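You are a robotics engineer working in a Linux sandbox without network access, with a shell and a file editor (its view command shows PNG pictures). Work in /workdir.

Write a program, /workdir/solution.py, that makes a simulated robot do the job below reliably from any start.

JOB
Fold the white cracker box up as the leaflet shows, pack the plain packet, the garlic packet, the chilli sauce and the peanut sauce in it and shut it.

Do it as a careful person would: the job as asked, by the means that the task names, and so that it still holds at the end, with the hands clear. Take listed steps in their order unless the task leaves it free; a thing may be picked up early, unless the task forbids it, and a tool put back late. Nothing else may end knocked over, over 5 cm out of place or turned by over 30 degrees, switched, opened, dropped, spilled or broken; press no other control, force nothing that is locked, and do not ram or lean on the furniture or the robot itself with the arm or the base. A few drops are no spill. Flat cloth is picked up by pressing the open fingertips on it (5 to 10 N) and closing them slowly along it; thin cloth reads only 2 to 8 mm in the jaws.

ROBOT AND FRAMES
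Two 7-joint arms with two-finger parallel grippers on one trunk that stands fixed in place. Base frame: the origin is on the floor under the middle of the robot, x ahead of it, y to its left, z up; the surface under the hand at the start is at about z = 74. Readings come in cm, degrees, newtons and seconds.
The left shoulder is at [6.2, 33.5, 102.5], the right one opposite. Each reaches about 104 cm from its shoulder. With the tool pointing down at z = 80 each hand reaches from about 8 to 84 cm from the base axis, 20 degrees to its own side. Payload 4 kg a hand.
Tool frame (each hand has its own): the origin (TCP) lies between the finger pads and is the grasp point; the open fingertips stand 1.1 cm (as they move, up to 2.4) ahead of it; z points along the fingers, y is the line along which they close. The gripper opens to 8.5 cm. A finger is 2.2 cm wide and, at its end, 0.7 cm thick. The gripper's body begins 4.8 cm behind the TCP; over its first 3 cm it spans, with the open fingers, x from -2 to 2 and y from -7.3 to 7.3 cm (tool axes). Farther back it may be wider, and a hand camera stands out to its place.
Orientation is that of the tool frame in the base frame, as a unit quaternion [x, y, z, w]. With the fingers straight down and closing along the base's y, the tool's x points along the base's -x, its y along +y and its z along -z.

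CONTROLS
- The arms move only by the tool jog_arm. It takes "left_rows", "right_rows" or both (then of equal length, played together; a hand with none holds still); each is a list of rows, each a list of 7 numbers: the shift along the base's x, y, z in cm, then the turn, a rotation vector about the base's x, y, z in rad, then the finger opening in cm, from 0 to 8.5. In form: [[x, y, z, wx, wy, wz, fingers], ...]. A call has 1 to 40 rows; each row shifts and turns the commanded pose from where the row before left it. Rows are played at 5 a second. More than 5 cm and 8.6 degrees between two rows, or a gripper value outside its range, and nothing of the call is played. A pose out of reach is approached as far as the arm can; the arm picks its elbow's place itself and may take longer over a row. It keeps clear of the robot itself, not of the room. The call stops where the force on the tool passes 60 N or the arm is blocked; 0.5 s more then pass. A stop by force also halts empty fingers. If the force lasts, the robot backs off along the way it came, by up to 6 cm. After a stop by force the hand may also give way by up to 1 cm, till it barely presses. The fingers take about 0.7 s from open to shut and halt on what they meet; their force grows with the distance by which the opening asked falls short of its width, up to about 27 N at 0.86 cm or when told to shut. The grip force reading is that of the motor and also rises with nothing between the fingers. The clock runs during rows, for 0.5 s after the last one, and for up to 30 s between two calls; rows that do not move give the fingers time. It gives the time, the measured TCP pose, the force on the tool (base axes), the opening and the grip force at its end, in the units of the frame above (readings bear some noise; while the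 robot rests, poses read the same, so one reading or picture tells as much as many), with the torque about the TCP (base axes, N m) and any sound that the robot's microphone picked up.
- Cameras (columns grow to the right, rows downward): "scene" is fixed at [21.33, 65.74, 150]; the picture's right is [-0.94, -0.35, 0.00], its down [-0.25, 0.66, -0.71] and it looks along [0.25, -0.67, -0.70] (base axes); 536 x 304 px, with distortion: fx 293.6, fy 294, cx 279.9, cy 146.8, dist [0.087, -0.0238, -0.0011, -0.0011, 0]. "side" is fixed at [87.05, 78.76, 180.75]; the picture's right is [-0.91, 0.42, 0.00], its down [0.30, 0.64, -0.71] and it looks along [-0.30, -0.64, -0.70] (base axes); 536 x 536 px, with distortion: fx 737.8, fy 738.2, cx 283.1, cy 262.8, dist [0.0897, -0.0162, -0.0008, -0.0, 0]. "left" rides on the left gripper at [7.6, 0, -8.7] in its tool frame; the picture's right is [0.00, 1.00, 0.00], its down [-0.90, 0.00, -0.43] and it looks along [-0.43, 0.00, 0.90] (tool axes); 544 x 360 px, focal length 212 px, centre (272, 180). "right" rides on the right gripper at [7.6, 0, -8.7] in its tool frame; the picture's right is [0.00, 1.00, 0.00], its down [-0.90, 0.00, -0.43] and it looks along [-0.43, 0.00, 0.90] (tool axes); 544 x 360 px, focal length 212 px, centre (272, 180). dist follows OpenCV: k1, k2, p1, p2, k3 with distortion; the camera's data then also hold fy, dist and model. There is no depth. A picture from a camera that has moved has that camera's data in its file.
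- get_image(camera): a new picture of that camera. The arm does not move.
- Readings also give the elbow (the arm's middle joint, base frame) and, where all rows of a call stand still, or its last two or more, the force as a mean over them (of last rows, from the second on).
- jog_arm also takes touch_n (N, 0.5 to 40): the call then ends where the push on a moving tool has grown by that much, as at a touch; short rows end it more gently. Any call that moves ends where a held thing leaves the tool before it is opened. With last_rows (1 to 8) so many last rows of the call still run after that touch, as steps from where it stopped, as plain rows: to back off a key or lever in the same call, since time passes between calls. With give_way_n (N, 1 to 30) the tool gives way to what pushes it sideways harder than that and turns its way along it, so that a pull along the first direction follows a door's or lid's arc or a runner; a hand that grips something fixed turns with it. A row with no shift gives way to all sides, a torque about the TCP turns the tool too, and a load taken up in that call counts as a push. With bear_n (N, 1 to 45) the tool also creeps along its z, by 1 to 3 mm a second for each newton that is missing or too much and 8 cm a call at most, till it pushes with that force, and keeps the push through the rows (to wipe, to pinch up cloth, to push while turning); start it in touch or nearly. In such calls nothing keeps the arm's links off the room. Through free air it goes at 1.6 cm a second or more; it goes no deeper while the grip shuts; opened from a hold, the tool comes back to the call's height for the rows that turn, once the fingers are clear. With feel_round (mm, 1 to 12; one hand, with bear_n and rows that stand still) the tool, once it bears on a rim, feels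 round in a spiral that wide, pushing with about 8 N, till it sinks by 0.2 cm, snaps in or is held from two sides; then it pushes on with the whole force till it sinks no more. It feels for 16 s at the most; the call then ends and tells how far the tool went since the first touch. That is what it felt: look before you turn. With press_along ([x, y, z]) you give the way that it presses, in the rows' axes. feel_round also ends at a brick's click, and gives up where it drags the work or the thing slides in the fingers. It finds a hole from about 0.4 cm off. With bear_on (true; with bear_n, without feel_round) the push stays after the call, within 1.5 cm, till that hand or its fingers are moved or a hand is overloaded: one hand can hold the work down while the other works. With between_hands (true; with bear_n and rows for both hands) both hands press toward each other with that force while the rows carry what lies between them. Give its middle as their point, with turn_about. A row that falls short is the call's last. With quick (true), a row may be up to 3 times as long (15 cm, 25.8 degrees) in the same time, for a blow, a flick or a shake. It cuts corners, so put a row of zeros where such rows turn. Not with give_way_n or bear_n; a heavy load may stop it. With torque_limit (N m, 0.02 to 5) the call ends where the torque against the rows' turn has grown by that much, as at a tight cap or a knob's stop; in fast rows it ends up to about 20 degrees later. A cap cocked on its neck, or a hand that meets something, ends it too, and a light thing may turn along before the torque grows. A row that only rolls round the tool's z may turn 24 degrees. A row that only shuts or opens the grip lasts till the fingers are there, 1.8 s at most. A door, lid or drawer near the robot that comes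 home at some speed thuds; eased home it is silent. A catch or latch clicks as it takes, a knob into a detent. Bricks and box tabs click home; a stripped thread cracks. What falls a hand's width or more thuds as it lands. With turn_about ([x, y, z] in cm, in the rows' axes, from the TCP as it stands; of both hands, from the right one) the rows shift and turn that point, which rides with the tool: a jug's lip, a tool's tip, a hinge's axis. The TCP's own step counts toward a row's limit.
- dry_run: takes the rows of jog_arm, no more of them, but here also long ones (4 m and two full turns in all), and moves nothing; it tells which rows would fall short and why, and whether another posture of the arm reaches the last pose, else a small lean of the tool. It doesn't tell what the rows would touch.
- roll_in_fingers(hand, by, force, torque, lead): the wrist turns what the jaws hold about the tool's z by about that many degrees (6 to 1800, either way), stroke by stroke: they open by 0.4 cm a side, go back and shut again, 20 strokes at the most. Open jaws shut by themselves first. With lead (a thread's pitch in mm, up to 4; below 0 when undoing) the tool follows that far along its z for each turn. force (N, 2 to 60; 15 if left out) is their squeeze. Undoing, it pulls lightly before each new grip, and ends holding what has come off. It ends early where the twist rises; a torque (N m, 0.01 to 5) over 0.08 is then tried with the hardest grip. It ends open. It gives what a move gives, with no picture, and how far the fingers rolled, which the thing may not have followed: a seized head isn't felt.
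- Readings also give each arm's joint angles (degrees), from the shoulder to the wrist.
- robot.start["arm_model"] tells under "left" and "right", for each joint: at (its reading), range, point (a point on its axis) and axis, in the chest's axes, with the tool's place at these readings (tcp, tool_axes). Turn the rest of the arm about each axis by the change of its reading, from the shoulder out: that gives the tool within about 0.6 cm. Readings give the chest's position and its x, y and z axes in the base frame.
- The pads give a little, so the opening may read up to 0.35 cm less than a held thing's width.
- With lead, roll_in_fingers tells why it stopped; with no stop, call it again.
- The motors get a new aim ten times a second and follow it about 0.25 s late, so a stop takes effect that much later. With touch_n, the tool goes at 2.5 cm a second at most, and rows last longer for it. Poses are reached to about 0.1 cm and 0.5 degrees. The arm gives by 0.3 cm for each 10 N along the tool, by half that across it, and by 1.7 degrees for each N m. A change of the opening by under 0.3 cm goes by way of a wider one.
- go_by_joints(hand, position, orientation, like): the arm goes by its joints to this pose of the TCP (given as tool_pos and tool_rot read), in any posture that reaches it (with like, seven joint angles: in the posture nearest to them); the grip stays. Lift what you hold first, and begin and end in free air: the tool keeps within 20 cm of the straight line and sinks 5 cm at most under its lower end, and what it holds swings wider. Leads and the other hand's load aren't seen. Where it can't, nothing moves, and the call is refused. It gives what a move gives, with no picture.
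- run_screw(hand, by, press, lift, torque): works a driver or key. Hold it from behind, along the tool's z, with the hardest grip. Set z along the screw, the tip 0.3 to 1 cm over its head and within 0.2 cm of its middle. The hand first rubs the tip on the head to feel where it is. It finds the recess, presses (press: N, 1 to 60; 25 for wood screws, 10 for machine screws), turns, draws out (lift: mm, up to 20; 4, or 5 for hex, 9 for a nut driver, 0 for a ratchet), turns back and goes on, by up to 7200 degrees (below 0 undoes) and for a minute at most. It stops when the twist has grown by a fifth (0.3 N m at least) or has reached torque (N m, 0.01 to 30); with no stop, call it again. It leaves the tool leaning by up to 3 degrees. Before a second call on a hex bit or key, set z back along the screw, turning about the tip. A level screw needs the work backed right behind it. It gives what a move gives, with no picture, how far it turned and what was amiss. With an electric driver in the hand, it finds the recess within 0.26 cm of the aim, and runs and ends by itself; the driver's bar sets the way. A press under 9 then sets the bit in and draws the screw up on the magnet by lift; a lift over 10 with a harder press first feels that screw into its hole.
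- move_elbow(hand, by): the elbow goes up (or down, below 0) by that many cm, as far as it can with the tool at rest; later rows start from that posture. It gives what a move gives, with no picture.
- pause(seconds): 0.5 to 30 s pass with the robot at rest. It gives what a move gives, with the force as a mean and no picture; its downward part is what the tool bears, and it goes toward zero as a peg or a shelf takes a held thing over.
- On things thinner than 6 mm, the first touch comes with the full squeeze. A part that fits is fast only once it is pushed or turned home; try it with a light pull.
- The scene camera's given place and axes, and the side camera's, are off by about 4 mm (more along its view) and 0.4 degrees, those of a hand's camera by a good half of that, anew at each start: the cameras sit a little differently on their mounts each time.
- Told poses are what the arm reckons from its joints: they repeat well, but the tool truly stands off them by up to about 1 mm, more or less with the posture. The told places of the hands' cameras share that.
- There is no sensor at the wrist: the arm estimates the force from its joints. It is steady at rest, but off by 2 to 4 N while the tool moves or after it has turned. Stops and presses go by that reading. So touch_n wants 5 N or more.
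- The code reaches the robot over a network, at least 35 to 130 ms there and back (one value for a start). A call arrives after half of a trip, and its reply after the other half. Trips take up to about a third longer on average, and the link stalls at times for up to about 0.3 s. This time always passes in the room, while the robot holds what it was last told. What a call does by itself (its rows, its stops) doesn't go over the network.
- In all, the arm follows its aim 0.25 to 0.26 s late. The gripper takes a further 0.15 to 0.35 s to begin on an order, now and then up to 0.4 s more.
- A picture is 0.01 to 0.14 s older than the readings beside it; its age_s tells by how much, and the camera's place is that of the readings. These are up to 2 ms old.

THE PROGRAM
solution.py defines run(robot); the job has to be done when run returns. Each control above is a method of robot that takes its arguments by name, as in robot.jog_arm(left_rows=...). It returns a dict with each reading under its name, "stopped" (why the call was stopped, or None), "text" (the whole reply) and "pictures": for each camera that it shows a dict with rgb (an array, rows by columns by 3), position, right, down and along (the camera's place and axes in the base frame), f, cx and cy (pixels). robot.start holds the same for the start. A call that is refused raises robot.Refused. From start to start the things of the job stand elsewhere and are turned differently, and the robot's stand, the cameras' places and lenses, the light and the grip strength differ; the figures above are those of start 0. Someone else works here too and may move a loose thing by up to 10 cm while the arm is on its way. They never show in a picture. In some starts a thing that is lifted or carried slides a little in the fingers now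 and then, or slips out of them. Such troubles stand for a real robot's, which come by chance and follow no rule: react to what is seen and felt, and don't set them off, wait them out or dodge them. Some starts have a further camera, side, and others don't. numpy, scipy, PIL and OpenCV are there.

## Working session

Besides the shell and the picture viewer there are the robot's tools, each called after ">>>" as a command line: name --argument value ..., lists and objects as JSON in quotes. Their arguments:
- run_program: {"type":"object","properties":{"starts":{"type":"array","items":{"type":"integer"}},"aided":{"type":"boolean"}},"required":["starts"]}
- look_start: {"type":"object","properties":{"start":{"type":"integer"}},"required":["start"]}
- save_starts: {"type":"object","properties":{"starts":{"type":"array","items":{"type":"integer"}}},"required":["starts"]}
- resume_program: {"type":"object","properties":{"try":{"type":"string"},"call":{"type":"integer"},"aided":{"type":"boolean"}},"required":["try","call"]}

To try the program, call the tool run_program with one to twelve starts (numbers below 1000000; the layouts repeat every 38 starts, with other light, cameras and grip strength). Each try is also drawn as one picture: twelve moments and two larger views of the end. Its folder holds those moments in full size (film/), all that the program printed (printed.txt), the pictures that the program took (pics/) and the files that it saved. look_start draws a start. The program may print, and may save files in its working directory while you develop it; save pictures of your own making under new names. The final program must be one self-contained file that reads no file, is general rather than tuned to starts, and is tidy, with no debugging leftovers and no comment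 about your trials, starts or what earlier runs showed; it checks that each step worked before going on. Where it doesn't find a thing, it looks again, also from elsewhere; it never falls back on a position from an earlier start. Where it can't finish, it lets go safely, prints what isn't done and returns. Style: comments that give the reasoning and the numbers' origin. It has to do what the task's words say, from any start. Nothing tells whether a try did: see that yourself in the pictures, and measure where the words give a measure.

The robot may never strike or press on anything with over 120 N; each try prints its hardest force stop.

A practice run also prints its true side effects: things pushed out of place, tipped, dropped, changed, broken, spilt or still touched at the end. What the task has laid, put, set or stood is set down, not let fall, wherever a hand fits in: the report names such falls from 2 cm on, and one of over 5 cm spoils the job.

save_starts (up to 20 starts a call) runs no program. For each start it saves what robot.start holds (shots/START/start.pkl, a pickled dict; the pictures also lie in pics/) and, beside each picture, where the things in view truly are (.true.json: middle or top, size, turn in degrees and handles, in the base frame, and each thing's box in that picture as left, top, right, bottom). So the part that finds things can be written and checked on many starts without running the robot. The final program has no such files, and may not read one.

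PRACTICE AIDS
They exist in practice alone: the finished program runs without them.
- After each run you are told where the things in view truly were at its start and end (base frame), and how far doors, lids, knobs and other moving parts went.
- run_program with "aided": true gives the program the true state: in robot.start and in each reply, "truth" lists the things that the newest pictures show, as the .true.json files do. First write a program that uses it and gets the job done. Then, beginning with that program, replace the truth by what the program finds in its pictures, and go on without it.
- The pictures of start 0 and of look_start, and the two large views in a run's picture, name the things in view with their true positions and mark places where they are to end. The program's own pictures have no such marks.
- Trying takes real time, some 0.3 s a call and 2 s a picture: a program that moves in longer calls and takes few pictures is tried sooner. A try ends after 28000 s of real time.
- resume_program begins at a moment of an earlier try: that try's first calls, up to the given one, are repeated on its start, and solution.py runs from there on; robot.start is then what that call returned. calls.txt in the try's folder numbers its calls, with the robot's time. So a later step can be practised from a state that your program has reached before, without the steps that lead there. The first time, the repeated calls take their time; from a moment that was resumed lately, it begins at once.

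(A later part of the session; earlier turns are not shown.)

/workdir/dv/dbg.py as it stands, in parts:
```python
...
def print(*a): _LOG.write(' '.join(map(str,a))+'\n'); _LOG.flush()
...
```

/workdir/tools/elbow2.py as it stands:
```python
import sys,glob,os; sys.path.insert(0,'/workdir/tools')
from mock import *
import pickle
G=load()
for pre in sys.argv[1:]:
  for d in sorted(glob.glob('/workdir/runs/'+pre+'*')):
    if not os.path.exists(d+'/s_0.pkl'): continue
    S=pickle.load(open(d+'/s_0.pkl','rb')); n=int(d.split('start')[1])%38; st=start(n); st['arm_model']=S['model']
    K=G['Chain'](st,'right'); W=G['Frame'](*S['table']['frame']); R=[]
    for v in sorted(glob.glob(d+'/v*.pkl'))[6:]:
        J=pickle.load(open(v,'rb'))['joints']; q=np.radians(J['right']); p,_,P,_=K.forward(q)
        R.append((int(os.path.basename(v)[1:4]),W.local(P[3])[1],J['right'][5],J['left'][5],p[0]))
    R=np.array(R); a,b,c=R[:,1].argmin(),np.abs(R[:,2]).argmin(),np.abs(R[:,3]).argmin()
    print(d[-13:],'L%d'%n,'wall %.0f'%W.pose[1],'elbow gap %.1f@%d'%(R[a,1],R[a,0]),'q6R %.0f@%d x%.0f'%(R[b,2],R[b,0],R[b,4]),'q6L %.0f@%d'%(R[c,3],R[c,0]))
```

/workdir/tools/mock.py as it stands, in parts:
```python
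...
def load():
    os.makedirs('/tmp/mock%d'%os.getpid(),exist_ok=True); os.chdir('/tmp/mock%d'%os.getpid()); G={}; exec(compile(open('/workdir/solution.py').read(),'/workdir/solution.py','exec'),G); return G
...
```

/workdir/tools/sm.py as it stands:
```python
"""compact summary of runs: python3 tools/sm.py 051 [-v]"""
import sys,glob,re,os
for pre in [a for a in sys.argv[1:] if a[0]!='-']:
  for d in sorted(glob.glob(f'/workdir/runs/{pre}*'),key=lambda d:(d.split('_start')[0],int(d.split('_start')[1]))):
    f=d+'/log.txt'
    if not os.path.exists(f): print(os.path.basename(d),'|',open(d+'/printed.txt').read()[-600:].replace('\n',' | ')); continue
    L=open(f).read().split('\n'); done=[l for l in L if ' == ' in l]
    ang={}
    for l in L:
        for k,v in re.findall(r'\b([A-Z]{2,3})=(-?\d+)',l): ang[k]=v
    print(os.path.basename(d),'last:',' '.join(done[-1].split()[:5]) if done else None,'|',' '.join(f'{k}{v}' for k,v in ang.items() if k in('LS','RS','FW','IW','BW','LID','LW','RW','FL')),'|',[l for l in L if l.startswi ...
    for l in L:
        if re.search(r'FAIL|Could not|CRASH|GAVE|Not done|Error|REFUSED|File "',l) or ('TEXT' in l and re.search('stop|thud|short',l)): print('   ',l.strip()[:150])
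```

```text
truly, at the end (base frame, cm): white cracker box middle [45.1, 33.2, 74.1], turned -11.0 degrees; plain packet middle [43.4, 37.9, 76.0], turned 169.0 degrees; white cracker box inside top [45.1, 33.3, 74.3], turned -11.0 degrees; garlic packet middle [42.2, 31.0, 76.0], turned 169.0 degrees; chilli sauce middle [50.8, 36.0, 76.0], turned 63.0 degrees; peanut sauce middle [49.8, 29.3, 76.0], turned 106.0 degrees; white cracker box left front ear middle [37.0, 26.8, 76.5], turned to 89.6 degrees (shut 90.0, open 0.0); white cracker box left side middle [35.7, 35.1, 76.6], turned to 90.4 degrees (shut 90.0, open 0.0); white cracker box left lid wing middle [36.4, 35.4, 77.0], turned to 97.7 degrees (shut 90.0, open 0.0); white cracker box wall top middle [43.5, 25.5, 78.9], turned to 94.1 degrees (shut 90.0, open 0.0); white cracker box front wall middle [43.5, 25.1, 76.6], turned to 89.4 degrees (shut 90.0, open 0.0); white cracker box lid flap middle [43.7, 26.3, 76.7], turned to 86.1 degrees (shut 90.0, open 0.0); white cracker box inner wall middle [43.6, 25.8, 76.5], turned to 85.0 degrees (shut 90.0, open 0.0); white cracker box lid middle [45.2, 33.8, 78.8], turned to 93.6 degrees (shut 90.0, open 0.0); white cracker box back wall middle [46.7, 41.3, 76.6], turned to 87.5 degrees (shut 90.0, open 0.0); white cracker box left back ear middle [39.9, 42.2, 76.5], turned to 89.4 degrees (shut 90.0, open 0.0)
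truly, parts that move: white cracker box back wall turns from 90 (shut) to 0 (open) degrees: -0 at the start, -0.6 to 90.5 on the way, 87.5 at the end; white cracker box right side turns from 90 (shut) to 0 (open) degrees: 0 at the start, 0 to 161.1 on the way, 90.3 at the end; white cracker box right back ear turns from 90 (shut) to 0 (open) degrees: 0 at the start, -78.9 to 151.5 on the way, 89.4 at the end; white cracker box front wall turns from 90 (shut) to 0 (open) degrees: -0 at the start, -0 to 90.9 on the way, 89.4 at the end; white cracker box right front ear turns from 90 (shut) to 0 (open) degrees: -0 at the start, -78.9 to 143.2 on the way, 89.6 at the end; white cracker box lid turns from 90 (shut) to 0 (open) degrees: 0 at the start, -5 to 93.6 on the way, 93.6 at the end; white cracker box left side turns from 90 (shut) to 0 (open) degrees: 0 at the start, 0 to 161.1 on the way, 90.4 at the end; white cracker box left back ear turns from 90 (shut) to 0 (open) degrees: 0 at the start, -78.9 to 152.8 on the way, 89.4 at the end

start 3184: the program ran to its end; ended at 766 s after 337 calls; force stops 0; side effects: garlic packet was let fall 2 cm into its place; picture: runs/108_start3184/film.png
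truly, at the start (base frame, cm): white cracker box middle [45.7, -0.4, 74.1], turned 3.0 degrees; plain packet middle [33.5, -27.4, 75.7], turned 96.0 degrees; white cracker box inside top [45.7, -0.2, 74.3], turned 3.0 degrees; garlic packet middle [52.8, -41.5, 75.7], turned -48.0 degrees; chilli sauce middle [62.3, -30.4, 75.7], turned 153.0 degrees; peanut sauce middle [46.5, -30.2, 75.7], turned -31.0 degrees; white cracker box left side middle [33.7, -1.0, 74.1], turned to 0.0 degrees (shut 90.0, open 0.0); white cracker box left back ear middle [33.1, 9.5, 74.1], turned to 0.0 degrees (shut 90.0, open 0.0); white cracker box back wall middle [45.1, 10.2, 74.1], turned to -0.0 degrees (shut 90.0, open 0.0); white cracker box left lid wing middle [33.5, 19.9, 74.1], turned to 0.0 degrees (shut 90.0, open 0.0); white cracker box left front ear middle [34.3, -11.8, 74.1], turned to -0.0 degrees (shut 90.0, open 0.0); white cracker box lid middle [44.6, 20.2, 74.1], turned to 0.0 degrees (shut 90.0, open 0.0); white cracker box front wall middle [46.3, -10.9, 74.1], turned to -0.0 degrees (shut 90.0, open 0.0); white cracker box wall top middle [46.5, -13.7, 74.1], turned to -0.0 degrees (shut 90.0, open 0.0); white cracker box right side middle [57.8, 0.3, 74.1], turned to 0.0 degrees (shut 90.0, open 0.0); white cracker box right back ear middle [57.2, 10.8, 74.1], turned to 0.0 degrees (shut 90.0, open 0.0)
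truly, at the end (base frame, cm): white cracker box middle [44.8, 1.9, 74.1], turned 4.0 degrees; plain packet middle [42.1, 5.8, 76.0], turned -176.0 degrees; white cracker box inside top [44.8, 2.1, 74.3], turned 4.0 degrees; garlic packet middle [43.6, -9.2, 75.7], turned 4.0 degrees; chilli sauce middle [62.3, -30.4, 75.7], turned 153.0 degrees; peanut sauce middle [44.2, -27.0, 75.7], turned 0.0 degrees; white cracker box lid flap middle [43.0, 27.9, 84.0], turned to 83.9 degrees (shut 90.0, open 0.0); white cracker box left lid wing middle [34.6, 20.4, 81.0], turned to 99.3 degrees (shut 90.0, open 0.0); white cracker box lid middle [43.4, 21.4, 79.2], turned to -1.6 degrees (shut 90.0, open 0.0); white cracker box right lid wing middle [52.3, 21.6, 80.9], turned to 100.7 degrees (shut 90.0, open 0.0); white cracker box wall top middle [45.3, -5.9, 78.9], turned to 92.8 degrees (shut 90.0, open 0.0); slotted post middle [28.5, 39.2, 82.0], turned -90.0 degrees; white cracker box left front ear middle [38.6, -6.4, 76.6], turned to 89.6 degrees (shut 90.0, open 0.0); white cracker box front wall middle [45.4, -6.3, 76.6], turned to 89.4 degrees (shut 90.0, open 0.0); white cracker box inner wall middle [45.3, -5.6, 76.6], turned to 86.4 degrees (shut 90.0, open 0.0); white cracker box back wall middle [44.1, 12.2, 75.2], turned to 24.7 degrees (shut 90.0, open 0.0)
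truly, parts that move: white cracker box left side turns from 90 (shut) to 0 (open) degrees: 0 at the start, 0 to 161.4 on the way, 90 at the end; white cracker box left back ear turns from 90 (shut) to 0 (open) degrees: 0 at the start, -78.9 to 152.2 on the way, 87.8 at the end; white cracker box back wall turns from 90 (shut) to 0 (open) degrees: -0 at the start, -0.2 to 24.7 on the way, 24.7 at the end; white cracker box left lid wing turns from 90 (shut) to 0 (open) degrees: 0 at the start, 0 to 172 on the way, 99.3 at the end; white cracker box left front ear turns from 90 (shut) to 0 (open) degrees: -0 at the start, -78.9 to 146.4 on the way, 89.6 at the end; white cracker box lid turns from 90 (shut) to 0 (open) degrees: 0 at the start, -4.3 to 0.3 on the way, -1.6 at the end; white cracker box front wall turns from 90 (shut) to 0 (open) degrees: -0 at the start, -0 to 90.7 on the way, 89.4 at the end; white cracker box wall top turns from 90 (shut) to 0 (open) degrees: -0 at the start, -0 to 98.2 on the way, 92.8 at the end

start 3177: the program ran to its end; ended at 791 s after 368 calls; force stops 0; side effects: none; picture: runs/108_start3177/film.png
truly, at the start (base frame, cm): white cracker box middle [43.7, 5.4, 74.1], turned -5.0 degrees; plain packet middle [28.8, -19.1, 75.7], turned 5.0 degrees; white cracker box inside top [43.7, 5.6, 74.3], turned -5.0 degrees; garlic packet middle [41.4, -31.0, 75.7], turned 9.0 degrees; chilli sauce middle [50.0, -20.5, 75.7], turned 101.0 degrees; peanut sauce middle [56.9, -33.3, 75.7], turned -54.0 degrees; white cracker box back wall middle [44.5, 16.0, 74.1], turned to -0.0 degrees (shut 90.0, open 0.0); white cracker box right side middle [55.7, 4.4, 74.1], turned to 0.0 degrees (shut 90.0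, open 0.0); white cracker box right back ear middle [56.5, 14.9, 74.1], turned to 0.0 degrees (shut 90.0, open 0.0); white cracker box left side middle [31.6, 6.4, 74.1], turned to 0.0 degrees (shut 90.0, open 0.0); white cracker box left back ear middle [32.5, 16.9, 74.1], turned to 0.0 degrees (shut 90.0, open 0.0); white cracker box front wall middle [42.8, -5.1, 74.1], turned to -0.0 degrees (shut 90.0, open 0.0); white cracker box lid middle [45.4, 26.0, 74.1], turned to 0.0 degrees (shut 90.0, open 0.0); white cracker box wall top middle [42.6, -7.8, 74.1], turned to -0.0 degrees (shut 90.0, open 0.0); white cracker box right front ear middle [54.8, -6.3, 74.1], turned to -0.0 degrees (shut 90.0, open 0.0); white cracker box right lid wing middle [56.4, 25.4, 74.1], turned to 0.0 degrees (shut 90.0, open 0.0)
truly, at the end (base frame, cm): white cracker box middle [47.3, -5.9, 74.1], turned -1.0 degrees; plain packet middle [44.7, -1.8, 76.0], turned -1.0 degrees; white cracker box inside top [47.3, -5.7, 74.3], turned -1.0 degrees; garlic packet middle [44.7, -8.5, 76.0], turned -1.0 degrees; chilli sauce middle [52.5, -2.3, 76.0], turned 100.0 degrees; peanut sauce middle [52.5, -8.8, 76.0], turned -55.0 degrees; white cracker box left lid wing middle [38.4, -5.3, 77.2], turned to 99.4 degrees (shut 90.0, open 0.0); white cracker box left side middle [37.7, -5.7, 76.6], turned to 90.1 degrees (shut 90.0, open 0.0); white cracker box left front ear middle [40.5, -13.6, 76.5], turned to 89.6 degrees (shut 90.0, open 0.0); white cracker box wall top middle [47.2, -13.7, 78.9], turned to 93.2 degrees (shut 90.0, open 0.0); white cracker box lid middle [47.3, -5.2, 79.0], turned to 92.3 degrees (shut 90.0, open 0.0); white cracker box lid flap middle [47.2, -12.9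, 77.1], turned to 87.3 degrees (shut 90.0, open 0.0); white cracker box left back ear middle [40.5, 2.1, 76.5], turned to 89.4 degrees (shut 90.0, open 0.0); white cracker box inner wall middle [47.2, -13.3, 76.6], turned to 85.9 degrees (shut 90.0, open 0.0); white cracker box front wall middle [47.2, -14.0, 76.6], turned to 89.4 degrees (shut 90.0, open 0.0); white cracker box back wall middle [47.4, 2.4, 76.6], turned to 87.4 degrees (shut 90.0, open 0.0)
truly, parts that move: white cracker box back wall turns from 90 (shut) to 0 (open) degrees: -0 at the start, -0.3 to 90.5 on the way, 87.4 at the end; white cracker box right side turns from 90 (shut) to 0 (open) degrees: 0 at the start, 0 to 161.2 on the way, 90.1 at the end; white cracker box right back ear turns from 90 (shut) to 0 (open) degrees: 0 at the start, -78.8 to 154.3 on the way, 87.2 at the end; white cracker box left side turns from 90 (shut) to 0 (open) degrees: 0 at the start, 0 to 161.3 on the way, 90.1 at the end; white cracker box left back ear turns from 90 (shut) to 0 (open) degrees: 0 at the start, -78.9 to 150.7 on the way, 89.4 at the end; white cracker box front wall turns from 90 (shut) to 0 (open) degrees: -0 at the start, -0 to 91.1 on the way, 89.4 at the end; white cracker box lid turns from 90 (shut) to 0 (open) degrees: 0 at the start, -2 to 92.3 on the way, 92.3 at the end; white cracker box wall top turns from 90 (shut) to 0 (open) degrees: -0 at the start, -0 to 98.3 on the way, 93.2 at the end

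start 3190: the program ran to its end; ended at 790 s after 367 calls; force stops 0; side effects: none; picture: runs/108_start3190/film.png
truly, at the start (base frame, cm): white cracker box middle [57.2, -1.6, 74.1], turned -16.0 degrees; plain packet middle [53.0, -47.1, 75.7], turned 46.0 degrees; white cracker box inside top [57.3, -1.5, 74.3], turned -16.0 degrees; garlic packet middle [53.7, -33.3, 75.7], turned 75.0 degrees; chilli sauce middle [44.8, -25.3, 75.7], turned -165.0 degrees; peanut sauce middle [62.5, -31.6, 75.7], turned -6.0 degrees; white cracker box left side middle [45.6, 1.7, 74.1], turned to 0.0 degrees (shut 90.0, open 0.0); white cracker box front wall middle [54.3, -11.8, 74.1], turned to -0.0 degrees (shut 90.0, open 0.0); white cracker box back wall middle [60.1, 8.6, 74.1], turned to -0.0 degrees (shut 90.0, open 0.0); white cracker box wall top middle [53.6, -14.4, 74.1], turned to -0.0 degrees (shut 90.0, open 0.0); white cracker box left back ear middle [48.5, 11.8, 74.1], turned to 0.0 degrees (shut 90.0, open 0.0); white cracker box left front ear middle [42.7, -8.7, 74.1], turned to -0.0 degrees (shut 90.0, open 0.0); white cracker box right side middle [68.8, -4.9, 74.1], turned to 0.0 degrees (shut 90.0, open 0.0); white cracker box inner wall middle [52.9, -17.0, 74.1], turned to 0.0 degrees (shut 90.0, open 0.0); white cracker box right back ear middle [71.7, 5.2, 74.1], turned to 0.0 degrees (shut 90.0, open 0.0); white cracker box right front ear middle [65.9, -15.2, 74.1], turned to -0.0 degrees (shut 90.0, open 0.0)
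truly, at the end (base frame, cm): white cracker box middle [48.6, -11.8, 74.1], turned 4.0 degrees; white cracker box inside top [48.6, -11.7, 74.3], turned 4.0 degrees; garlic packet middle [46.0, -14.9, 76.0], turned 5.0 degrees; chilli sauce middle [53.6, -8.0, 76.0], turned 154.0 degrees; peanut sauce middle [53.8, -14.5, 76.0], turned -2.0 degrees; white cracker box left lid wing middle [39.6, -12.1, 77.2], turned to 96.9 degrees (shut 90.0, open 0.0); white cracker box left side middle [39.0, -12.6, 76.6], turned to 90.1 degrees (shut 90.0, open 0.0); white cracker box left front ear middle [42.5, -20.2, 76.5], turned to 89.6 degrees (shut 90.0, open 0.0); white cracker box wall top middle [49.2, -19.7, 78.9], turned to 92.1 degrees (shut 90.0, open 0.0); white cracker box lid middle [48.6, -11.1, 79.0], turned to 92.2 degrees (shut 90.0, open 0.0); white cracker box lid flap middle [49.1, -18.8, 77.1], turned to 87.3 degrees (shut 90.0, open 0.0); white cracker box left back ear middle [41.1, -4.5, 76.5], turned to 89.5 degrees (shut 90.0, open 0.0); white cracker box inner wall middle [49.2, -19.3, 76.6], turned to 87.0 degrees (shut 90.0, open 0.0); white cracker box front wall middle [49.2, -20.0, 76.6], turned to 89.4 degrees (shut 90.0, open 0.0); white cracker box back wall middle [48.0, -3.6, 76.6], turned to 87.4 degrees (shut 90.0, open 0.0); white cracker box right back ear middle [54.9, -3.5, 76.5], turned to 89.4 degrees (shut 90.0, open 0.0)
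truly, parts that move: white cracker box left side turns from 90 (shut) to 0 (open) degrees: 0 at the start, 0 to 161.2 on the way, 90.1 at the end; white cracker box front wall turns from 90 (shut) to 0 (open) degrees: -0 at the start, -0 to 90.7 on the way, 89.4 at the end; white cracker box back wall turns from 90 (shut) to 0 (open) degrees: -0 at the start, -0.2 to 90.5 on the way, 87.4 at the end; white cracker box wall top turns from 90 (shut) to 0 (open) degrees: -0 at the start, -0 to 98.2 on the way, 92.1 at the end; white cracker box left back ear turns from 90 (shut) to 0 (open) degrees: 0 at the start, -78.9 to 157.2 on the way, 89.5 at the end; white cracker box left front ear turns from 90 (shut) to 0 (open) degrees: -0 at the start, -78.9 to 146.8 on the way, 89.6 at the end; white cracker box right side turns from 90 (shut) to 0 (open) degrees: 0 at the start, 0 to 161.4 on the way, 90.1 at the end; white cracker box inner wall turns from 90 (shut) to 0 (open) degrees: 0 at the start, 0 to 108.9 on the way, 87 at the end

start 3129: the program ran to its end; ended at 859 s after 414 calls; force stops 0; side effects: none; picture: runs/108_start3129/film.png
truly, at the start (base frame, cm): white cracker box middle [52.7, -6.6, 74.1], turned -8.0 degrees; plain packet middle [51.8, -43.7, 75.7], turned 66.0 degrees; white cracker box inside top [52.8, -6.4, 74.3], turned -8.0 degrees; garlic packet middle [54.7, -30.4, 75.7], turned 11.0 degrees; chilli sauce middle [65.7, -44.9, 75.7], turned -35.0 degrees; peanut sauce middle [40.3, -28.1, 75.7], turned 135.0 degrees; white cracker box back wall middle [54.2, 3.9, 74.1], turned to -0.0 degrees (shut 90.0, open 0.0); white cracker box right back ear middle [66.1, 2.2, 74.1], turned to 0.0 degrees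 (shut 90.0, open 0.0); white cracker box right side middle [64.7, -8.2, 74.1], turned to 0.0 degrees (shut 90.0, open 0.0); white cracker box left back ear middle [42.3, 5.5, 74.1], turned to 0.0 degrees (shut 90.0, open 0.0); white cracker box left side middle [40.8, -4.9, 74.1], turned to 0.0 degrees (shut 90.0, open 0.0); white cracker box lid middle [55.6, 13.9, 74.1], turned to 0.0 degrees (shut 90.0, open 0.0); white cracker box front wall middle [51.3, -17.0, 74.1], turned to -0.0 degrees (shut 90.0, open 0.0); white cracker box right lid wing middle [66.6, 12.7, 74.1], turned to 0.0 degrees (shut 90.0, open 0.0); white cracker box wall top middle [50.9, -19.7, 74.1], turned to -0.0 degrees (shut 90.0, open 0.0); white cracker box left lid wing middle [44.7, 15.7, 74.1], turned to 0.0 degrees (shut 90.0, open 0.0)
truly, at the end (base frame, cm): white cracker box middle [45.9, -11.1, 74.1], turned 0.0 degrees; plain packet middle [43.1, -7.0, 76.0], turned 0.0 degrees; white cracker box inside top [45.9, -11.0, 74.3], turned 0.0 degrees; garlic packet middle [43.3, -13.9, 76.0], turned 1.0 degrees; chilli sauce middle [50.8, -7.1, 76.0], turned -109.0 degrees; peanut sauce middle [50.9, -13.8, 76.0], turned 135.0 degrees; white cracker box left lid wing middle [37.0, -10.8, 77.1], turned to 99.3 degrees (shut 90.0, open 0.0); white cracker box left side middle [36.3, -11.2, 76.6], turned to 90.1 degrees (shut 90.0, open 0.0); white cracker box left front ear middle [39.3, -19.0, 76.5], turned to 89.6 degrees (shut 90.0, open 0.0); white cracker box wall top middle [46.0, -19.0, 78.9], turned to 94.6 degrees (shut 90.0, open 0.0); white cracker box lid middle [45.9, -10.4, 78.9], turned to 92.9 degrees (shut 90.0, open 0.0); white cracker box lid flap middle [46.0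, -18.2, 76.9], turned to 86.7 degrees (shut 90.0, open 0.0); white cracker box left back ear middle [38.9, -3.3, 76.5], turned to 89.4 degrees (shut 90.0, open 0.0); white cracker box inner wall middle [46.0, -18.6, 76.5], turned to 84.5 degrees (shut 90.0, open 0.0); white cracker box front wall middle [46.0, -19.3, 76.6], turned to 89.4 degrees (shut 90.0, open 0.0); white cracker box back wall middle [45.9, -2.9, 76.6], turned to 87.4 degrees (shut 90.0, open 0.0)
truly, parts that move: white cracker box back wall turns from 90 (shut) to 0 (open) degrees: -0 at the start, -0.3 to 90.5 on the way, 87.4 at the end; white cracker box right back ear turns from 90 (shut) to 0 (open) degrees: 0 at the start, -78.8 to 153.9 on the way, 85.5 at the end; white cracker box right side turns from 90 (shut) to 0 (open) degrees: 0 at the start, 0 to 161.2 on the way, 90.2 at the end; white cracker box left back ear turns from 90 (shut) to 0 (open) degrees: 0 at the start, -78.9 to 151.4 on the way, 89.4 at the end; white cracker box left side turns from 90 (shut) to 0 (open) degrees: 0 at the start, 0 to 161.4 on the way, 90.1 at the end; white cracker box lid turns from 90 (shut) to 0 (open) degrees: 0 at the start, -11.6 to 92.9 on the way, 92.9 at the end; white cracker box front wall turns from 90 (shut) to 0 (open) degrees: -0 at the start, -0 to 90.9 on the way, 89.4 at the end; white cracker box right lid wing turns from 90 (shut) to 0 (open) degrees: 0 at the start, 0 to 172 on the way, 100.6 at the end
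```

```bash
cd /workdir && python3 tools/sm.py 108 | cut -c1-220; python3 tools/elbow2.py 108; grep -c "leant on" runs/108*/log.txt; tail -42 runs/108_start3184/log.txt | cut -c1-200
```

```text
108_start3117 last: 428 == 22 shut t=976 | RS90 LS90 FW91 IW84 RW101 LW98 FL86 BW88 LID94 | ['wait 93.6']
    TEXT 344 stopped in row 13 (left hand): the force on the tool changed by as much as was asked; the commanded pose now l -0,0,2 1,0,-0
    TEXT 360 stopped in row 13 (left hand): the force on the tool changed by as much as was asked; the commanded pose now l 0,-2,1 1,-0,-1
    373 FAIL 20 e(-0.1,-0.1,0.5)
    Could not pack the peanut sauce: the peanut sauce is not where it was.
    TEXT 393 stopped in row 13 (left hand): the force on the tool changed by as much as was asked; the commanded pose now l -2,2,3 1,0,-1
108_start3127 last: 396 == 22 shut t=876 | LS90 RS90 FW91 IW86 RW101 LW98 FL87 BW87 LID92 | ['wait 92.5']
    157 FAIL 9 e(0.1,-0.4,-0.2)
    Could not raise the front wall: the front wall did not come up.
    TEXT 367 stopped in row 13 (right hand): the force on the tool changed by as much as was asked; the commanded pose now  1,-2,0 -0,-0,2
108_start3129 last: 413 == 22 shut t=838 | LS90 RS90 FW89 IW86 RW101 LW99 FL87 BW87 LID93 | ['wait 92.9']
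    TEXT 156 stopped in row 3 (right hand): the held thing left the tool; the commanded pose is now the measured one 1,-5,-1 1,-1,4
    TEXT 161 stopped in row 8 (right hand): the held thing left the tool; the commanded pose is now the measured one 0,-4,0 -0,-1,-1
    TEXT 272 stopped in row 8 (left hand): the held thing left the tool; the commanded pose is now the measured one -1,-6,-2 2,0,-2
    283 FAIL 16 e(0.2,0.1,-0.2)
    Could not raise the back wall and the lid: the back wall did not come up.
    TEXT 316 stopped in row 13 (right hand): the force on the tool changed by as much as was asked; the commanded pose now  1,-4,-3 -0,0,2
    TEXT 329 stopped in row 11 (right hand): the held thing left the tool; the commanded pose is now the measured one 1,-5,-3 -1,1,0
    329 FAIL 18 e(0.2,-0.1,-0.2)
    Could not pack the garlic packet: a move of the right hand ended early: stopped in row 11 (right hand): the held thing left the tool; the commanded po
    TEXT 354 stopped in row 13 (right hand): the force on the tool changed by as much as was asked; the commanded pose now  1,-4,-3 0,-0,1
108_start3139 last: 380 == 22 shut t=816 | LS90 RS90 FW90 IW86 RW101 LW101 FL87 BW87 LID93 | ['wait 92.7']
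    TEXT 120 stopped in row 12 (right hand): the force on the tool changed by as much as was asked; the commanded pose now  1,-2,-0 -2,-3,5
    120 FAIL 7 e(0.0,-0.1,0.0) LS=92 LFE=140
    Could not fold the near front ear in: the ear has caught on something.
108_start3146 last: 394 == 22 shut t=901 | LS90 RS90 FW91 IW87 RW102 LW99 FL85 BW87 LID92 | ['wait 91.8']
    156 FAIL 9 e(0.1,-0.3,0.0)
    Could not raise the front wall: the front wall did not come up.
    TEXT 319 stopped in row 13 (right hand): the force on the tool changed by as much as was asked; the commanded pose now  0,1,0 0,1,0
108_start3148 last: 396 == 22 shut t=856 | LS90 RS90 FW90 IW86 RW101 LW101 FL87 BW87 LID92 | ['wait 92.3']
    154 FAIL 9 e(0.2,-0.2,0.3)
    Could not raise the front wall: the front wall did not come up.
    TEXT 320 stopped in row 13 (right hand): the force on the tool changed by as much as was asked; the commanded pose now  2,2,2 1,0,0
108_start3152 last: 370 == 22 shut t=790 | LS90 RS90 FW89 IW86 RW101 LW99 FL87 BW87 LID93 | ['wait 92.9']
    TEXT 340 stopped in row 13 (right hand): the force on the tool changed by as much as was asked; the commanded pose now  1,-1,-1 1,3,2
108_start3177 last: 367 == 22 shut t=769 | LS90 RS90 FW90 IW85 RW101 LW101 FL87 BW87 LID92 | ['wait 92.3']
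    TEXT 160 stopped in row 3 (right hand): the held thing left the tool; the commanded pose is now the measured one 1,0,1 2,-1,1
108_start3184 last: 301 == 17 pack t=675 | LS88 RS90 FW88 IW85 RW101 LW101 FL84 BW24 | ['wait -1.6']
    TEXT 295 stopped in row 13 (right hand): the force on the tool changed by as much as was asked; the commanded pose now  2,-2,3 -1,-1,3
    TEXT 311 stopped in row 6 (right hand): the force on the tool changed by as much as was asked; the commanded pose now l 4,-2,2 0,1,-0
    TEXT 315 stopped in row 6 (right hand): the force on the tool changed by as much as was asked; the commanded pose now l 3,-2,2 1,-1,-0
    325 FAIL 18 e(0.4,-4.8,0.3)
    Could not pack the garlic packet: the garlic packet does not lie in its place.
    328 FAIL 18 e(0.4,-4.5,0.2)
    Could not pack the garlic packet: the hand cannot get at the garlic packet.
    330 FAIL 18 e(0.3,-4.5,0.2)
    Could not pack the garlic packet: the hand cannot get at the garlic packet.
    332 FAIL 18 e(0.3,-4.4,0.1)
    Could not pack the garlic packet: the hand cannot get at the garlic packet.
    336 FAIL 18 e(0.4,-4.8,-0.6)
    Could not pack the garlic packet: the hand cannot get at the garlic packet.
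    Not done: pack the garlic packet; pack the chilli sauce; pack the peanut sauce; check the goods; shut the lid.
108_start3190 last: 366 == 22 shut t=768 | LS90 RS88 FW89 IW86 RW101 LW97 FL85 BW87 LID92 | ['wait 92.2']
108_start3117 L1 wall -4 elbow gap 15.4@110 q6R 22@229 x39 q6L 41@388
108_start3127 L11 wall -49 elbow gap 15.4@334 q6R 23@260 x50 q6L 23@130
108_start3129 L13 wall -54 elbow gap 17.2@110 q6R 22@31 x52 q6L 22@151
108_start3139 L23 wall -50 elbow gap 17.0@21 q6R 23@245 x50 q6L 28@169
108_start3146 L30 wall -50 elbow gap 12.0@328 q6R 20@257 x47 q6L 26@156
108_start3148 L32 wall -50 elbow gap 14.9@361 q6R 23@283 x50 q6L 23@134
108_start3152 L36 wall -54 elbow gap 18.2@269 q6R 23@220 x47 q6L 34@143
108_start3177 L23 wall -50 elbow gap 16.2@333 q6R 21@222 x49 q6L 27@142
108_start3184 L30 wall -49 elbow gap 13.4@306 q6R 22@32 x46 q6L 27@142
108_start3190 L36 wall -55 elbow gap 19.6@286 q6R 23@43 x56 q6L 27@118
runs/108_start3117/log.txt:0
runs/108_start3127/log.txt:0
runs/108_start3129/log.txt:0
runs/108_start3139/log.txt:0
runs/108_start3146/log.txt:0
runs/108_start3148/log.txt:0
runs/108_start3152/log.txt:0
runs/108_start3177/log.txt:0
runs/108_start3184/log.txt:0
runs/108_start3190/log.txt:0
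269 pin r(3.1,-6.9,5.5) F(-1,0,30) 
270 look l e(0.1,0.1,0.5) 72/111  
280 look l e(0.0,0.3,0.0) 87/120 BW~20 BW=24
280 == 16 raise_lid t=616 e(0.0,0.3,0.0) 
285 look r e(0.0,0.2,-0.2) 91/135  
285 plan_grip plain packet 95.9,10.0,0.0,0.0,7.0 way 180 
288 notice pl err(-0.1,0.3,-0) true in box(-15.4,-19.9,1.7,-88) 
290 notice pl err(-0.0,0.2,0) true in box(-15.4,-19.9,1.7,-88) 
293 grasp g=4.88 33N 
294 carry g=4.88 pl? 
  TEXT 295 stopped in row 13 (right hand): the force on the tool changed by as much as was asked; the commanded pose now  2,-2,3 -1,-1,3
297 set_down e(0.0,0.2,0.1) 
301 look r e(0.0,0.2,-0.2) 109/133  
301 == 17 pack t=675 e(0.0,0.2,-0.2) 
301 plan_grip garlic packet -47.0,-10.0,0.0,-3.2,7.0 way 0 
304 notice ga err(0.1,0.2,0) true in box(2.7,-35.4,1.7,-52) 
306 notice ga err(-0.0,0.3,0) true in box(2.7,-35.4,1.7,-52) 
309 grasp g=4.84 31N 
310 carry g=4.80 ga? 
  TEXT 311 stopped in row 6 (right hand): the force on the tool changed by as much as was asked; the commanded pose now l 4,-2,2 0,1,-0
314 carry g=4.76 ga? 
  TEXT 315 stopped in row 6 (right hand): the force on the tool changed by as much as was asked; the commanded pose now l 3,-2,2 1,-1,-0
317 set_down e(2.5,-8.1,0.2) 
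321 look r e(0.4,-4.7,0.2) 54/120  
323 look r e(0.4,-4.2,0.2) 48/106  
325 look r e(0.4,-4.8,0.3) 54/129  
325 FAIL 18 e(0.4,-4.8,0.3) 
Could not pack the garlic packet: the garlic packet does not lie in its place.
328 look r e(0.4,-4.5,0.2) 61/135  
328 FAIL 18 e(0.4,-4.5,0.2) 
Could not pack the garlic packet: the hand cannot get at the garlic packet.
330 look r e(0.3,-4.5,0.2) 64/135  
330 FAIL 18 e(0.3,-4.5,0.2) 
Could not pack the garlic packet: the hand cannot get at the garlic packet.
332 look r e(0.3,-4.4,0.1) 61/137  
332 FAIL 18 e(0.3,-4.4,0.1) 
Could not pack the garlic packet: the hand cannot get at the garlic packet.
336 look r e(0.4,-4.8,-0.6) 52/133  
336 FAIL 18 e(0.4,-4.8,-0.6) 
Could not pack the garlic packet: the hand cannot get at the garlic packet.
Not done: pack the garlic packet; pack the chilli sauce; pack the peanut sauce; check the goods; shut the lid.
wait -1.6
```

View /workdir/runs/108_start3184/film.png

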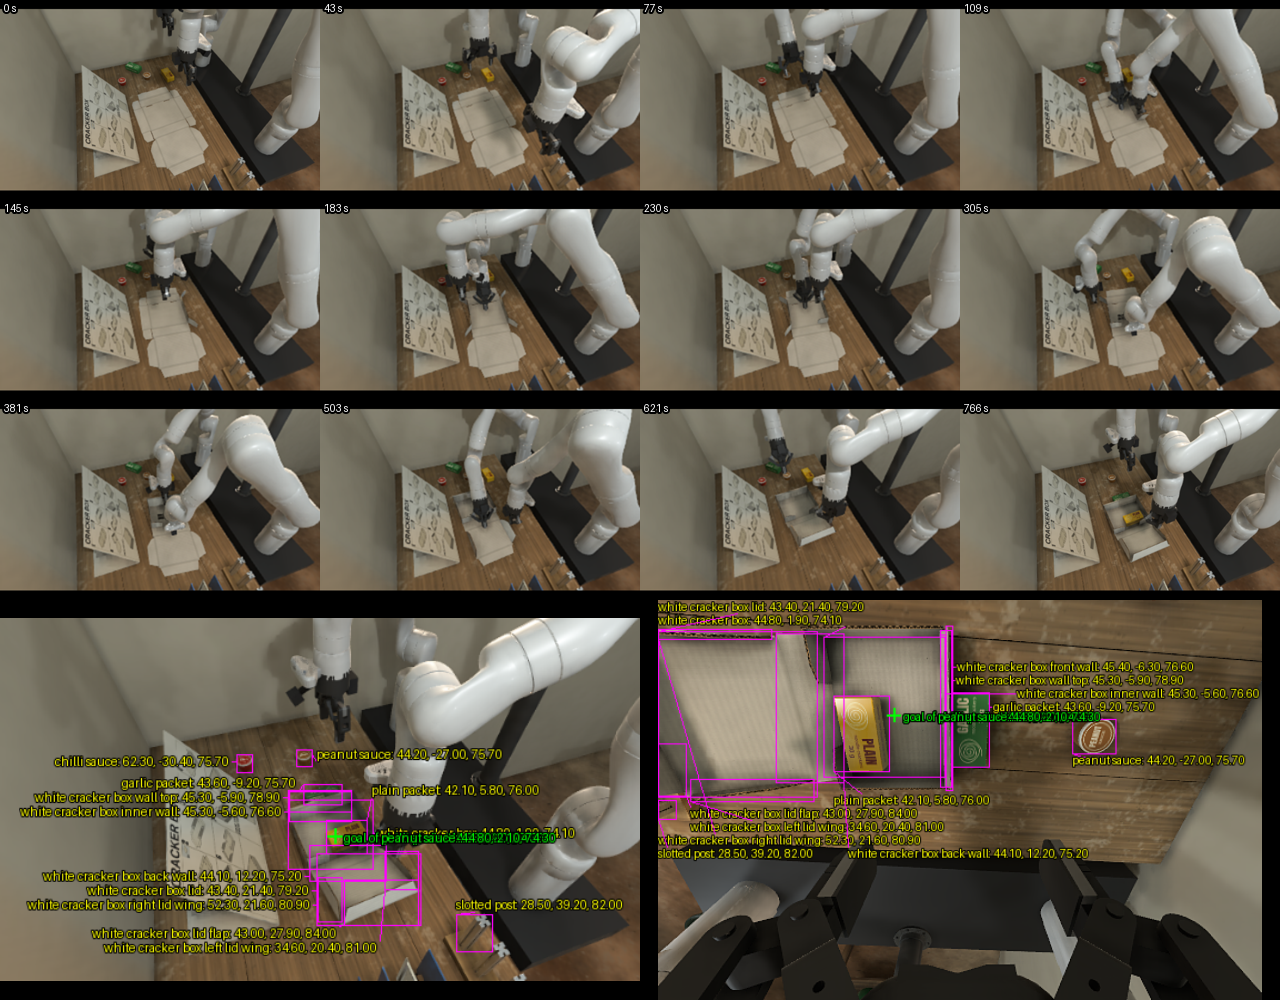

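```bash
cd /workdir && export OMP_NUM_THREADS=1 OPENBLAS_NUM_THREADS=1 && ls runs/108_start3184/v3*.pkl | xargs -n1 basename | tr '\n' ' '; python3 - <<'E'
import pickle,numpy as np,cv2
ims=[]
for n in (306,313,321,323):
    D=pickle.load(open(f'runs/108_start3184/v{n}_right.pkl','rb'))
    ims.append(D['pic']['rgb'][:,:,::-1])
    for k in ('garlic packet','peanut sauce','white cracker box'):
        t=D['truth'].get(k); print(n,k,t and {a:t[a] for a in t if a in('centre','yaw','tilt','size','up')})
    print('   frame',D['frame'], D['pic']['position'])
cv2.imwrite('/tmp/a.png',np.vstack([np.hstack(ims[:2]),np.hstack(ims[2:])]))
E
sed -n '306,318p' runs/108_start3184/calls.txt | cut -c1-200; sed -n 95,314p src/20_vision.py
```

```text
v301_right.pkl v304_right.pkl v306_right.pkl v313_right.pkl v321_right.pkl v323_right.pkl v325_right.pkl v328_right.pkl v330_right.pkl v332_right.pkl v334_right.pkl v336_right.pkl 306 garlic packet {'centre': [52.8, -41.5, 75.7], 'size': [10.0, 5.0, 3.4], 'yaw': -48.0, 'tilt': 0}
306 peanut sauce {'centre': [46.5, -30.2, 75.7], 'size': [4.8, 4.8, 3.4], 'yaw': -31.0, 'tilt': 0}
306 white cracker box {'centre': [47.3, -6.4, 74.1], 'size': [19.3, 16.3, 0.3], 'yaw': 4.0, 'tilt': 0}
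   frame [47.33542693 -6.22513186  4.23181608] [ 53.83 -42.21  92.85]
313 garlic packet {'centre': [44.6, -9.1, 80.8], 'size': [10.0, 5.0, 3.4], 'yaw': 4.0, 'tilt': 31}
313 peanut sauce {'centre': [44.2, -27.0, 75.7], 'size': [4.8, 4.8, 3.4], 'yaw': 0.0, 'tilt': 0}
313 white cracker box {'centre': [44.8, 1.9, 74.1], 'size': [19.3, 16.3, 0.3], 'yaw': 4.0, 'tilt': 0}
   frame [47.33542693 -6.22513186  4.23181608] [47.27 -8.66 94.64]
321 garlic packet {'centre': [43.6, -9.2, 75.7], 'size': [10.0, 5.0, 3.4], 'yaw': 4.0, 'tilt': 0}
321 peanut sauce {'centre': [44.2, -27.0, 75.7], 'size': [4.8, 4.8, 3.4], 'yaw': 0.0, 'tilt': 0}
321 white cracker box {'centre': [44.8, 1.9, 74.1], 'size': [19.3, 16.3, 0.3], 'yaw': 4.0, 'tilt': 0}
   frame [47.33542693 -6.22513186  4.23181608] [ 54.97  -6.6  104.82]
323 garlic packet {'centre': [43.6, -9.2, 75.7], 'size': [10.0, 5.0, 3.4], 'yaw': 4.0, 'tilt': 0}
323 peanut sauce {'centre': [44.2, -27.0, 75.7], 'size': [4.8, 4.8, 3.4], 'yaw': 0.0, 'tilt': 0}
323 white cracker box {'centre': [44.8, 1.9, 74.1], 'size': [19.3, 16.3, 0.3], 'yaw': 4.0, 'tilt': 0}
   frame [45.1702849  -2.806027    4.24523533] [ 45.47   0.28 102.77]
306 695.9 s get_image
307 697.1 s jog_arm
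308 699.6 s jog_arm
309 701.9 s jog_arm
310 706.9 s jog_arm
311 708.8 s jog_arm
312 709.6 s jog_arm
313 709.8 s get_image
314 714.4 s jog_arm
315 716.3 s jog_arm
316 718.3 s jog_arm
317 719.4 s jog_arm
318 720.4 s jog_arm

def search_box(view, frame, angles, turns, within):
    """Rough pose of the box so far round `frame`, and how well it matches (0 to 1).

    Tries the headings `turns` off that of `frame`, with the outline that the box shows there.
    """
    warmth = view.at(MAP + UP * CARD)[::2, ::2, 0]
    known = np.isfinite(warmth)
    if known.sum() < 500:
        return frame, 0.0
    low, high = np.percentile(warmth[known], (12, 85))
    pale = np.nan_to_num(np.clip(2.5 * ((low + high) / 2 - warmth) / (high - low), -1, 1))
    reach, best = 37, (frame, 0.0)  # the blank with its border lies within 37 of the origin
    pale = np.pad(pale.astype(np.float32), reach)
    middle, eye = np.array(MAP_X.shape) // 4, view.place()[0]
    shift = MAP[2 * middle[0], 2 * middle[1]] - frame.origin
    for yaw in frame.yaw + turns:
        faces = card_faces(Frame(*frame.origin[:2], yaw), angles)
        inside = paint(behind(eye, both[1], TABLE_Z + CARD) + shift for both in faces.values())
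        border = grown(inside, 2.5) - inside
        # Card inside and wood all round weigh the same, so a white wall scores nothing.
        pattern = cv2.blur(inside / inside.sum() - border / border.sum(), (2, 2))[::2, ::2] * 2
        pattern = pattern[middle[0] - reach:middle[0] + reach + 1,
                          middle[1] - reach:middle[1] + reach + 1]
        score = cv2.matchTemplate(pale, pattern.astype(np.float32), cv2.TM_CCORR)
        score[np.linalg.norm(MAP[::2, ::2] - frame.origin, axis=2) > within] = 0
        i, j = np.unravel_index(score.argmax(), score.shape)
        if score[i, j] > best[1]:
            best = Frame(*MAP[2 * i, 2 * j, :2], wrap(yaw)), float(score[i, j])
    return best


def silhouette(view, faces):
    mask = np.zeros(view.colour.shape[:2], np.uint8)
    for both in faces.values():
        corners = view.project(both.reshape(-1, 3))
        if np.isfinite(corners).all():
            hull = cv2.convexHull(np.round(corners.clip(-5000, 5000) * 16).astype(np.int32))
            cv2.fillConvexPoly(mask, hull, 1, shift=4)
    return mask


def crease_angle(view, frame, angles, wood, name):
    """The angle of one crease at which the box covers most card and least wood in a view.

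    Pale pixels count as card only where they join the box and the map `wood` says that wood lies
    behind them: the leaflet is as pale.
    """
    eye, rays = view.place()[0], view.rays(np.indices(view.colour.shape[1::-1]).T)
    cells = (behind(eye, eye + rays)[..., :2] - MAP[0, 0, :2]).astype(np.float32) / MAP_STEP
    backed = cv2.remap(wood.astype(np.uint8), cells[..., 1], cells[..., 0], cv2.INTER_NEAREST)
    warmth, light = view.colour[..., 0], view.colour[..., 2]
    inside = silhouette(view, card_faces(frame, angles)) > 0
    # Print and shade make much of the card warmer, nearly as warm as worn patches of the table.
    card, bright = np.nanpercentile(warmth[inside], 20), np.nanpercentile(light[inside], 75)
    pale = np.nan_to_num(np.clip((card + 0.3 - warmth) / 0.15, -2, 1))
    parts = cv2.connectedComponents((inside | (pale > 0)).astype(np.uint8), connectivity=4)[1]
    other_hand = light < bright - 1.3
    pale[(pale > 0) & (other_hand | (backed == 0) | (parts != parts[inside].max(initial=0)))] = 0
    tried = np.arange(0, 131, 4.0)
    score = np.array([pale[silhouette(view, card_faces(frame, {**angles, name: t})) > 0].sum()
                      for t in tried])
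    # Of angles that look alike, the expected one is taken.
    return tried[(score - 0.5 * np.abs(tried - angles.get(name, 0))).argmax()]


def ear_angle(view, frame, angles, name):
    """The angle of an ear that stands in, by its brown upper edge over the white card; or None."""
    tried, ridges = np.arange(50, 121, 1.5), []
    for angle in tried:
        back, front = card_faces(frame, {**angles, name: angle})[name]
        edge = np.linspace(*(back + front)[1:3] / 2, 14)[3:]
        across = np.multiply.outer((-1.6, 0, 1.6), front[0] - back[0])
        before, on, after = view.at(edge + across[:, None])[..., 0]
        # Up to half of the edge may have wood behind it.
        ridges.append(np.percentile(np.nan_to_num(on - np.maximum(before, after)), 70))
    return tried[np.argmax(ridges)] if max(ridges) > 0.05 else None


def _rim_samples():
    """Points about 0.7 apart on every panel's outline, as weights of its corners."""
    weights = {}
    for name, (_, _, _, outline) in PANELS.items():
        corners, eye = np.array(outline), np.eye(len(outline))
        at, along = [], []
        for a in range(len(corners)):
            b = (a + 1) % len(corners)
            count = int(np.linalg.norm(corners[b] - corners[a]) / 0.7)
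            for t in (np.arange(count) + 1) / (count + 1):
                at.append(eye[a] * (1 - t) + eye[b] * t)
                along.append((eye[b] - eye[a]) / np.linalg.norm(corners[b] - corners[a]))
        weights[name] = np.array(at), np.array(along)
    return weights


RIM = _rim_samples()
RIM_PANEL = [name for name, (at, _) in RIM.items() for _ in at]


def _on_crease(name):
    """Which rim samples of a panel lie on its own crease or on that of a panel hanging on it."""
    points = RIM[name][0] @ np.array(PANELS[name][3])
    creases = [(crease, outward) for other, (parent, crease, outward, _) in PANELS.items()
               if name in (other, parent) and crease is not None]
    return np.any([np.abs((points - crease[:2]) @ outward[:2]) < 0.1 for crease, outward in creases]
                  + [np.zeros(len(points), bool)], axis=0)


RIM_CUT = ~np.concatenate([_on_crease(name) for name in PANELS])


def rim_points(faces):
    return np.concatenate([RIM[name][0] @ both for name, both in faces.items()], axis=1)


def behind_card(eye, points, faces):
    """Which of the rays from the eye through the points meet the card."""
    rays, hit = points - eye, np.zeros(len(points), bool)
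    for both in faces.values():
        for face in both:
            sides = rays @ np.cross(face - eye, np.roll(face, -1, 0) - eye).T
            hit |= (sides > 0).all(1) | (sides < 0).all(1)
    return hit


def skyline(view, faces):
    """The rim samples that bound the box in a view: index, face, pixel, outward normal."""
    eye, _ = view.place()
    points = rim_points(faces)
    along = np.concatenate([RIM[name][1] @ both[0] for name, both in faces.items()])
    middles = np.array([faces[name].mean((0, 1)) for name in RIM_PANEL])
    out = np.cross(points[0] - eye, along)
    out *= (np.sign(((points[0] - middles) * out).sum(1)) / np.linalg.norm(out, axis=1))[:, None]
    thick = (points[1] - points[0]) / CARD
    outer = ((thick * out).sum(1) > 0).astype(int)
    # A cut edge is as brown as the wood, so where it is in sight the white ends before it.
    across = points[0] - middles
    across -= along * (across * along).sum(1)[:, None]
    across -= thick * (across * thick).sum(1)[:, None]
    brown = RIM_CUT & (((eye - points[0]) * across).sum(1) > 0)
    face, index = np.where(brown, 1 - outer, outer), np.arange(len(outer))
    strips = view.project(points.mean(0)[brown])
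    points, outmost = points[face, index], points[outer, index]
    pixels = view.project(points)
    tangent = view.project(points + along * 0.1) - pixels
    normal = tangent[:, ::-1] * (1, -1) / np.linalg.norm(tangent, axis=1)[:, None]
    normal *= np.sign(((view.project(points + out * 0.1) - pixels) * normal).sum(1))[:, None]
    keep = np.isfinite(normal).all(1)
    keep &= brown | ~(np.linalg.norm(pixels[:, None] - strips, axis=2) < 4).any(1)
    for beyond in (0.08, 0.6):
        keep &= ~behind_card(eye, outmost + out * beyond, faces)
    return index[keep], face[keep], pixels[keep], normal[keep]


def card_edges(view, faces, reach):
    """Where card gives way to wood within `reach` pixels of the expected skyline."""
    index, face, pixels, normal = skyline(view, faces)
    if not len(index):
        return index, face, pixels, normal, np.zeros(0, bool), np.zeros(0, bool)
    steps = np.arange(-reach - 3, reach + 3.1, 0.5)
    colour = view.sample(pixels[:, None] + steps[:, None] * normal[:, None])
    warmth, light = colour[..., 0], colour[..., 2]
    count = len(steps) - 12

    def band(values, start):
        return sum(values[:, start + k:start + k + count] for k in range(6)) / 6
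    rise = band(warmth, 7) - band(warmth, 0)
    seen = np.isfinite(rise[:, count // 2])
    # The other hand is as colourless as card, but much darker than the wood beside it.
    rise = np.where(band(light, 0) > band(light, 7) - 0.45, np.nan_to_num(rise), 0)
    best = np.clip((rise - 0.004 * np.abs(steps[6:-6])).argmax(1), 1, count - 2)
    rows = np.arange(len(best))
    before, peak, after = (rise[rows, best + k] for k in (-1, 0, 1))
    found = (peak > 0.2) & (peak >= before) & (peak >= after)
    bend = np.minimum(before - 2 * peak + after, -1e-6)
    offset = steps[best + 6] + 0.25 * (before - after) / bend
    return index, face, pixels + offset[:, None] * normal, normal, found, seen


def fit_box(views, frame, angles, loose=(), calibrate=False, reaches=(12, 6, 3, 3)):
    """Fit the box's outline to views of one moment.

    `loose` names crease angles to measure as well; with `calibrate` the mounts of the hand
    cameras are corrected in place. Gives frame, angles and the numbers of rim samples that
    were matched and that were in view.
    """
    loose, angles = list(loose), dict(angles)
    mounts = {v.hand: v.mount for v in views if v.hand} if calibrate else {}
    start = np.r_[frame.pose, BLEED, [angles.get(n, 0.0) for n in loose], *mounts.values()]
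    prior = np.r_[start[:4 + len(loose)], np.zeros(6 * len(mounts))]
    # Spreads: pose, bleed (pixels), angles, and mounts as the job gives them (0.25, 0.25).
    spread = np.r_[3, 3, 8, 0.3, [8] * len(loose), [0.25] * 6 * len(mounts)]

    def unpack(p):
        angles.update(zip(loose, p[4:]))
        return (card_faces(Frame(*p[:3]), angles),
                dict(zip(mounts, p[4 + len(loose):].reshape(-1, 6))))

    def misses(p):
        faces, trial = unpack(p)
        points = rim_points(faces)
        return [((view.project(points[face, index], trial.get(view.hand)) - pixels) * normal)
                .sum(1) + p[3] for view, (index, face, pixels, normal, _, _) in zip(views, edges)]

    def residuals(p):
        # Stray edges count less and less. Neighbouring samples share most of their error, so
        # each is given no more weight than that of a reading good to 3 pixels.
        miss = np.concatenate([np.nan_to_num(m[e[4]]) for m, e in zip(misses(p), edges)])
        soft = reach / 5
        return np.r_[np.sign(miss) * soft * np.sqrt(np.log1p((miss / soft) ** 2)) / 3,
                     (p - prior) / spread]

    p = start
    for reach in reaches:
        edges = [card_edges(view, unpack(p)[0], reach) for view in views]
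        p = least_squares(residuals, p, x_scale=spread, max_nfev=12).x
        for hand, mount in unpack(p)[1].items():
            mounts[hand][:] = mount
    matched = sum((e[4] & (np.abs(m) < 1.5)).sum() for m, e in zip(misses(p), edges))
    return Frame(*p[:3]), angles, matched, sum(e[5].sum() for e in edges)
```

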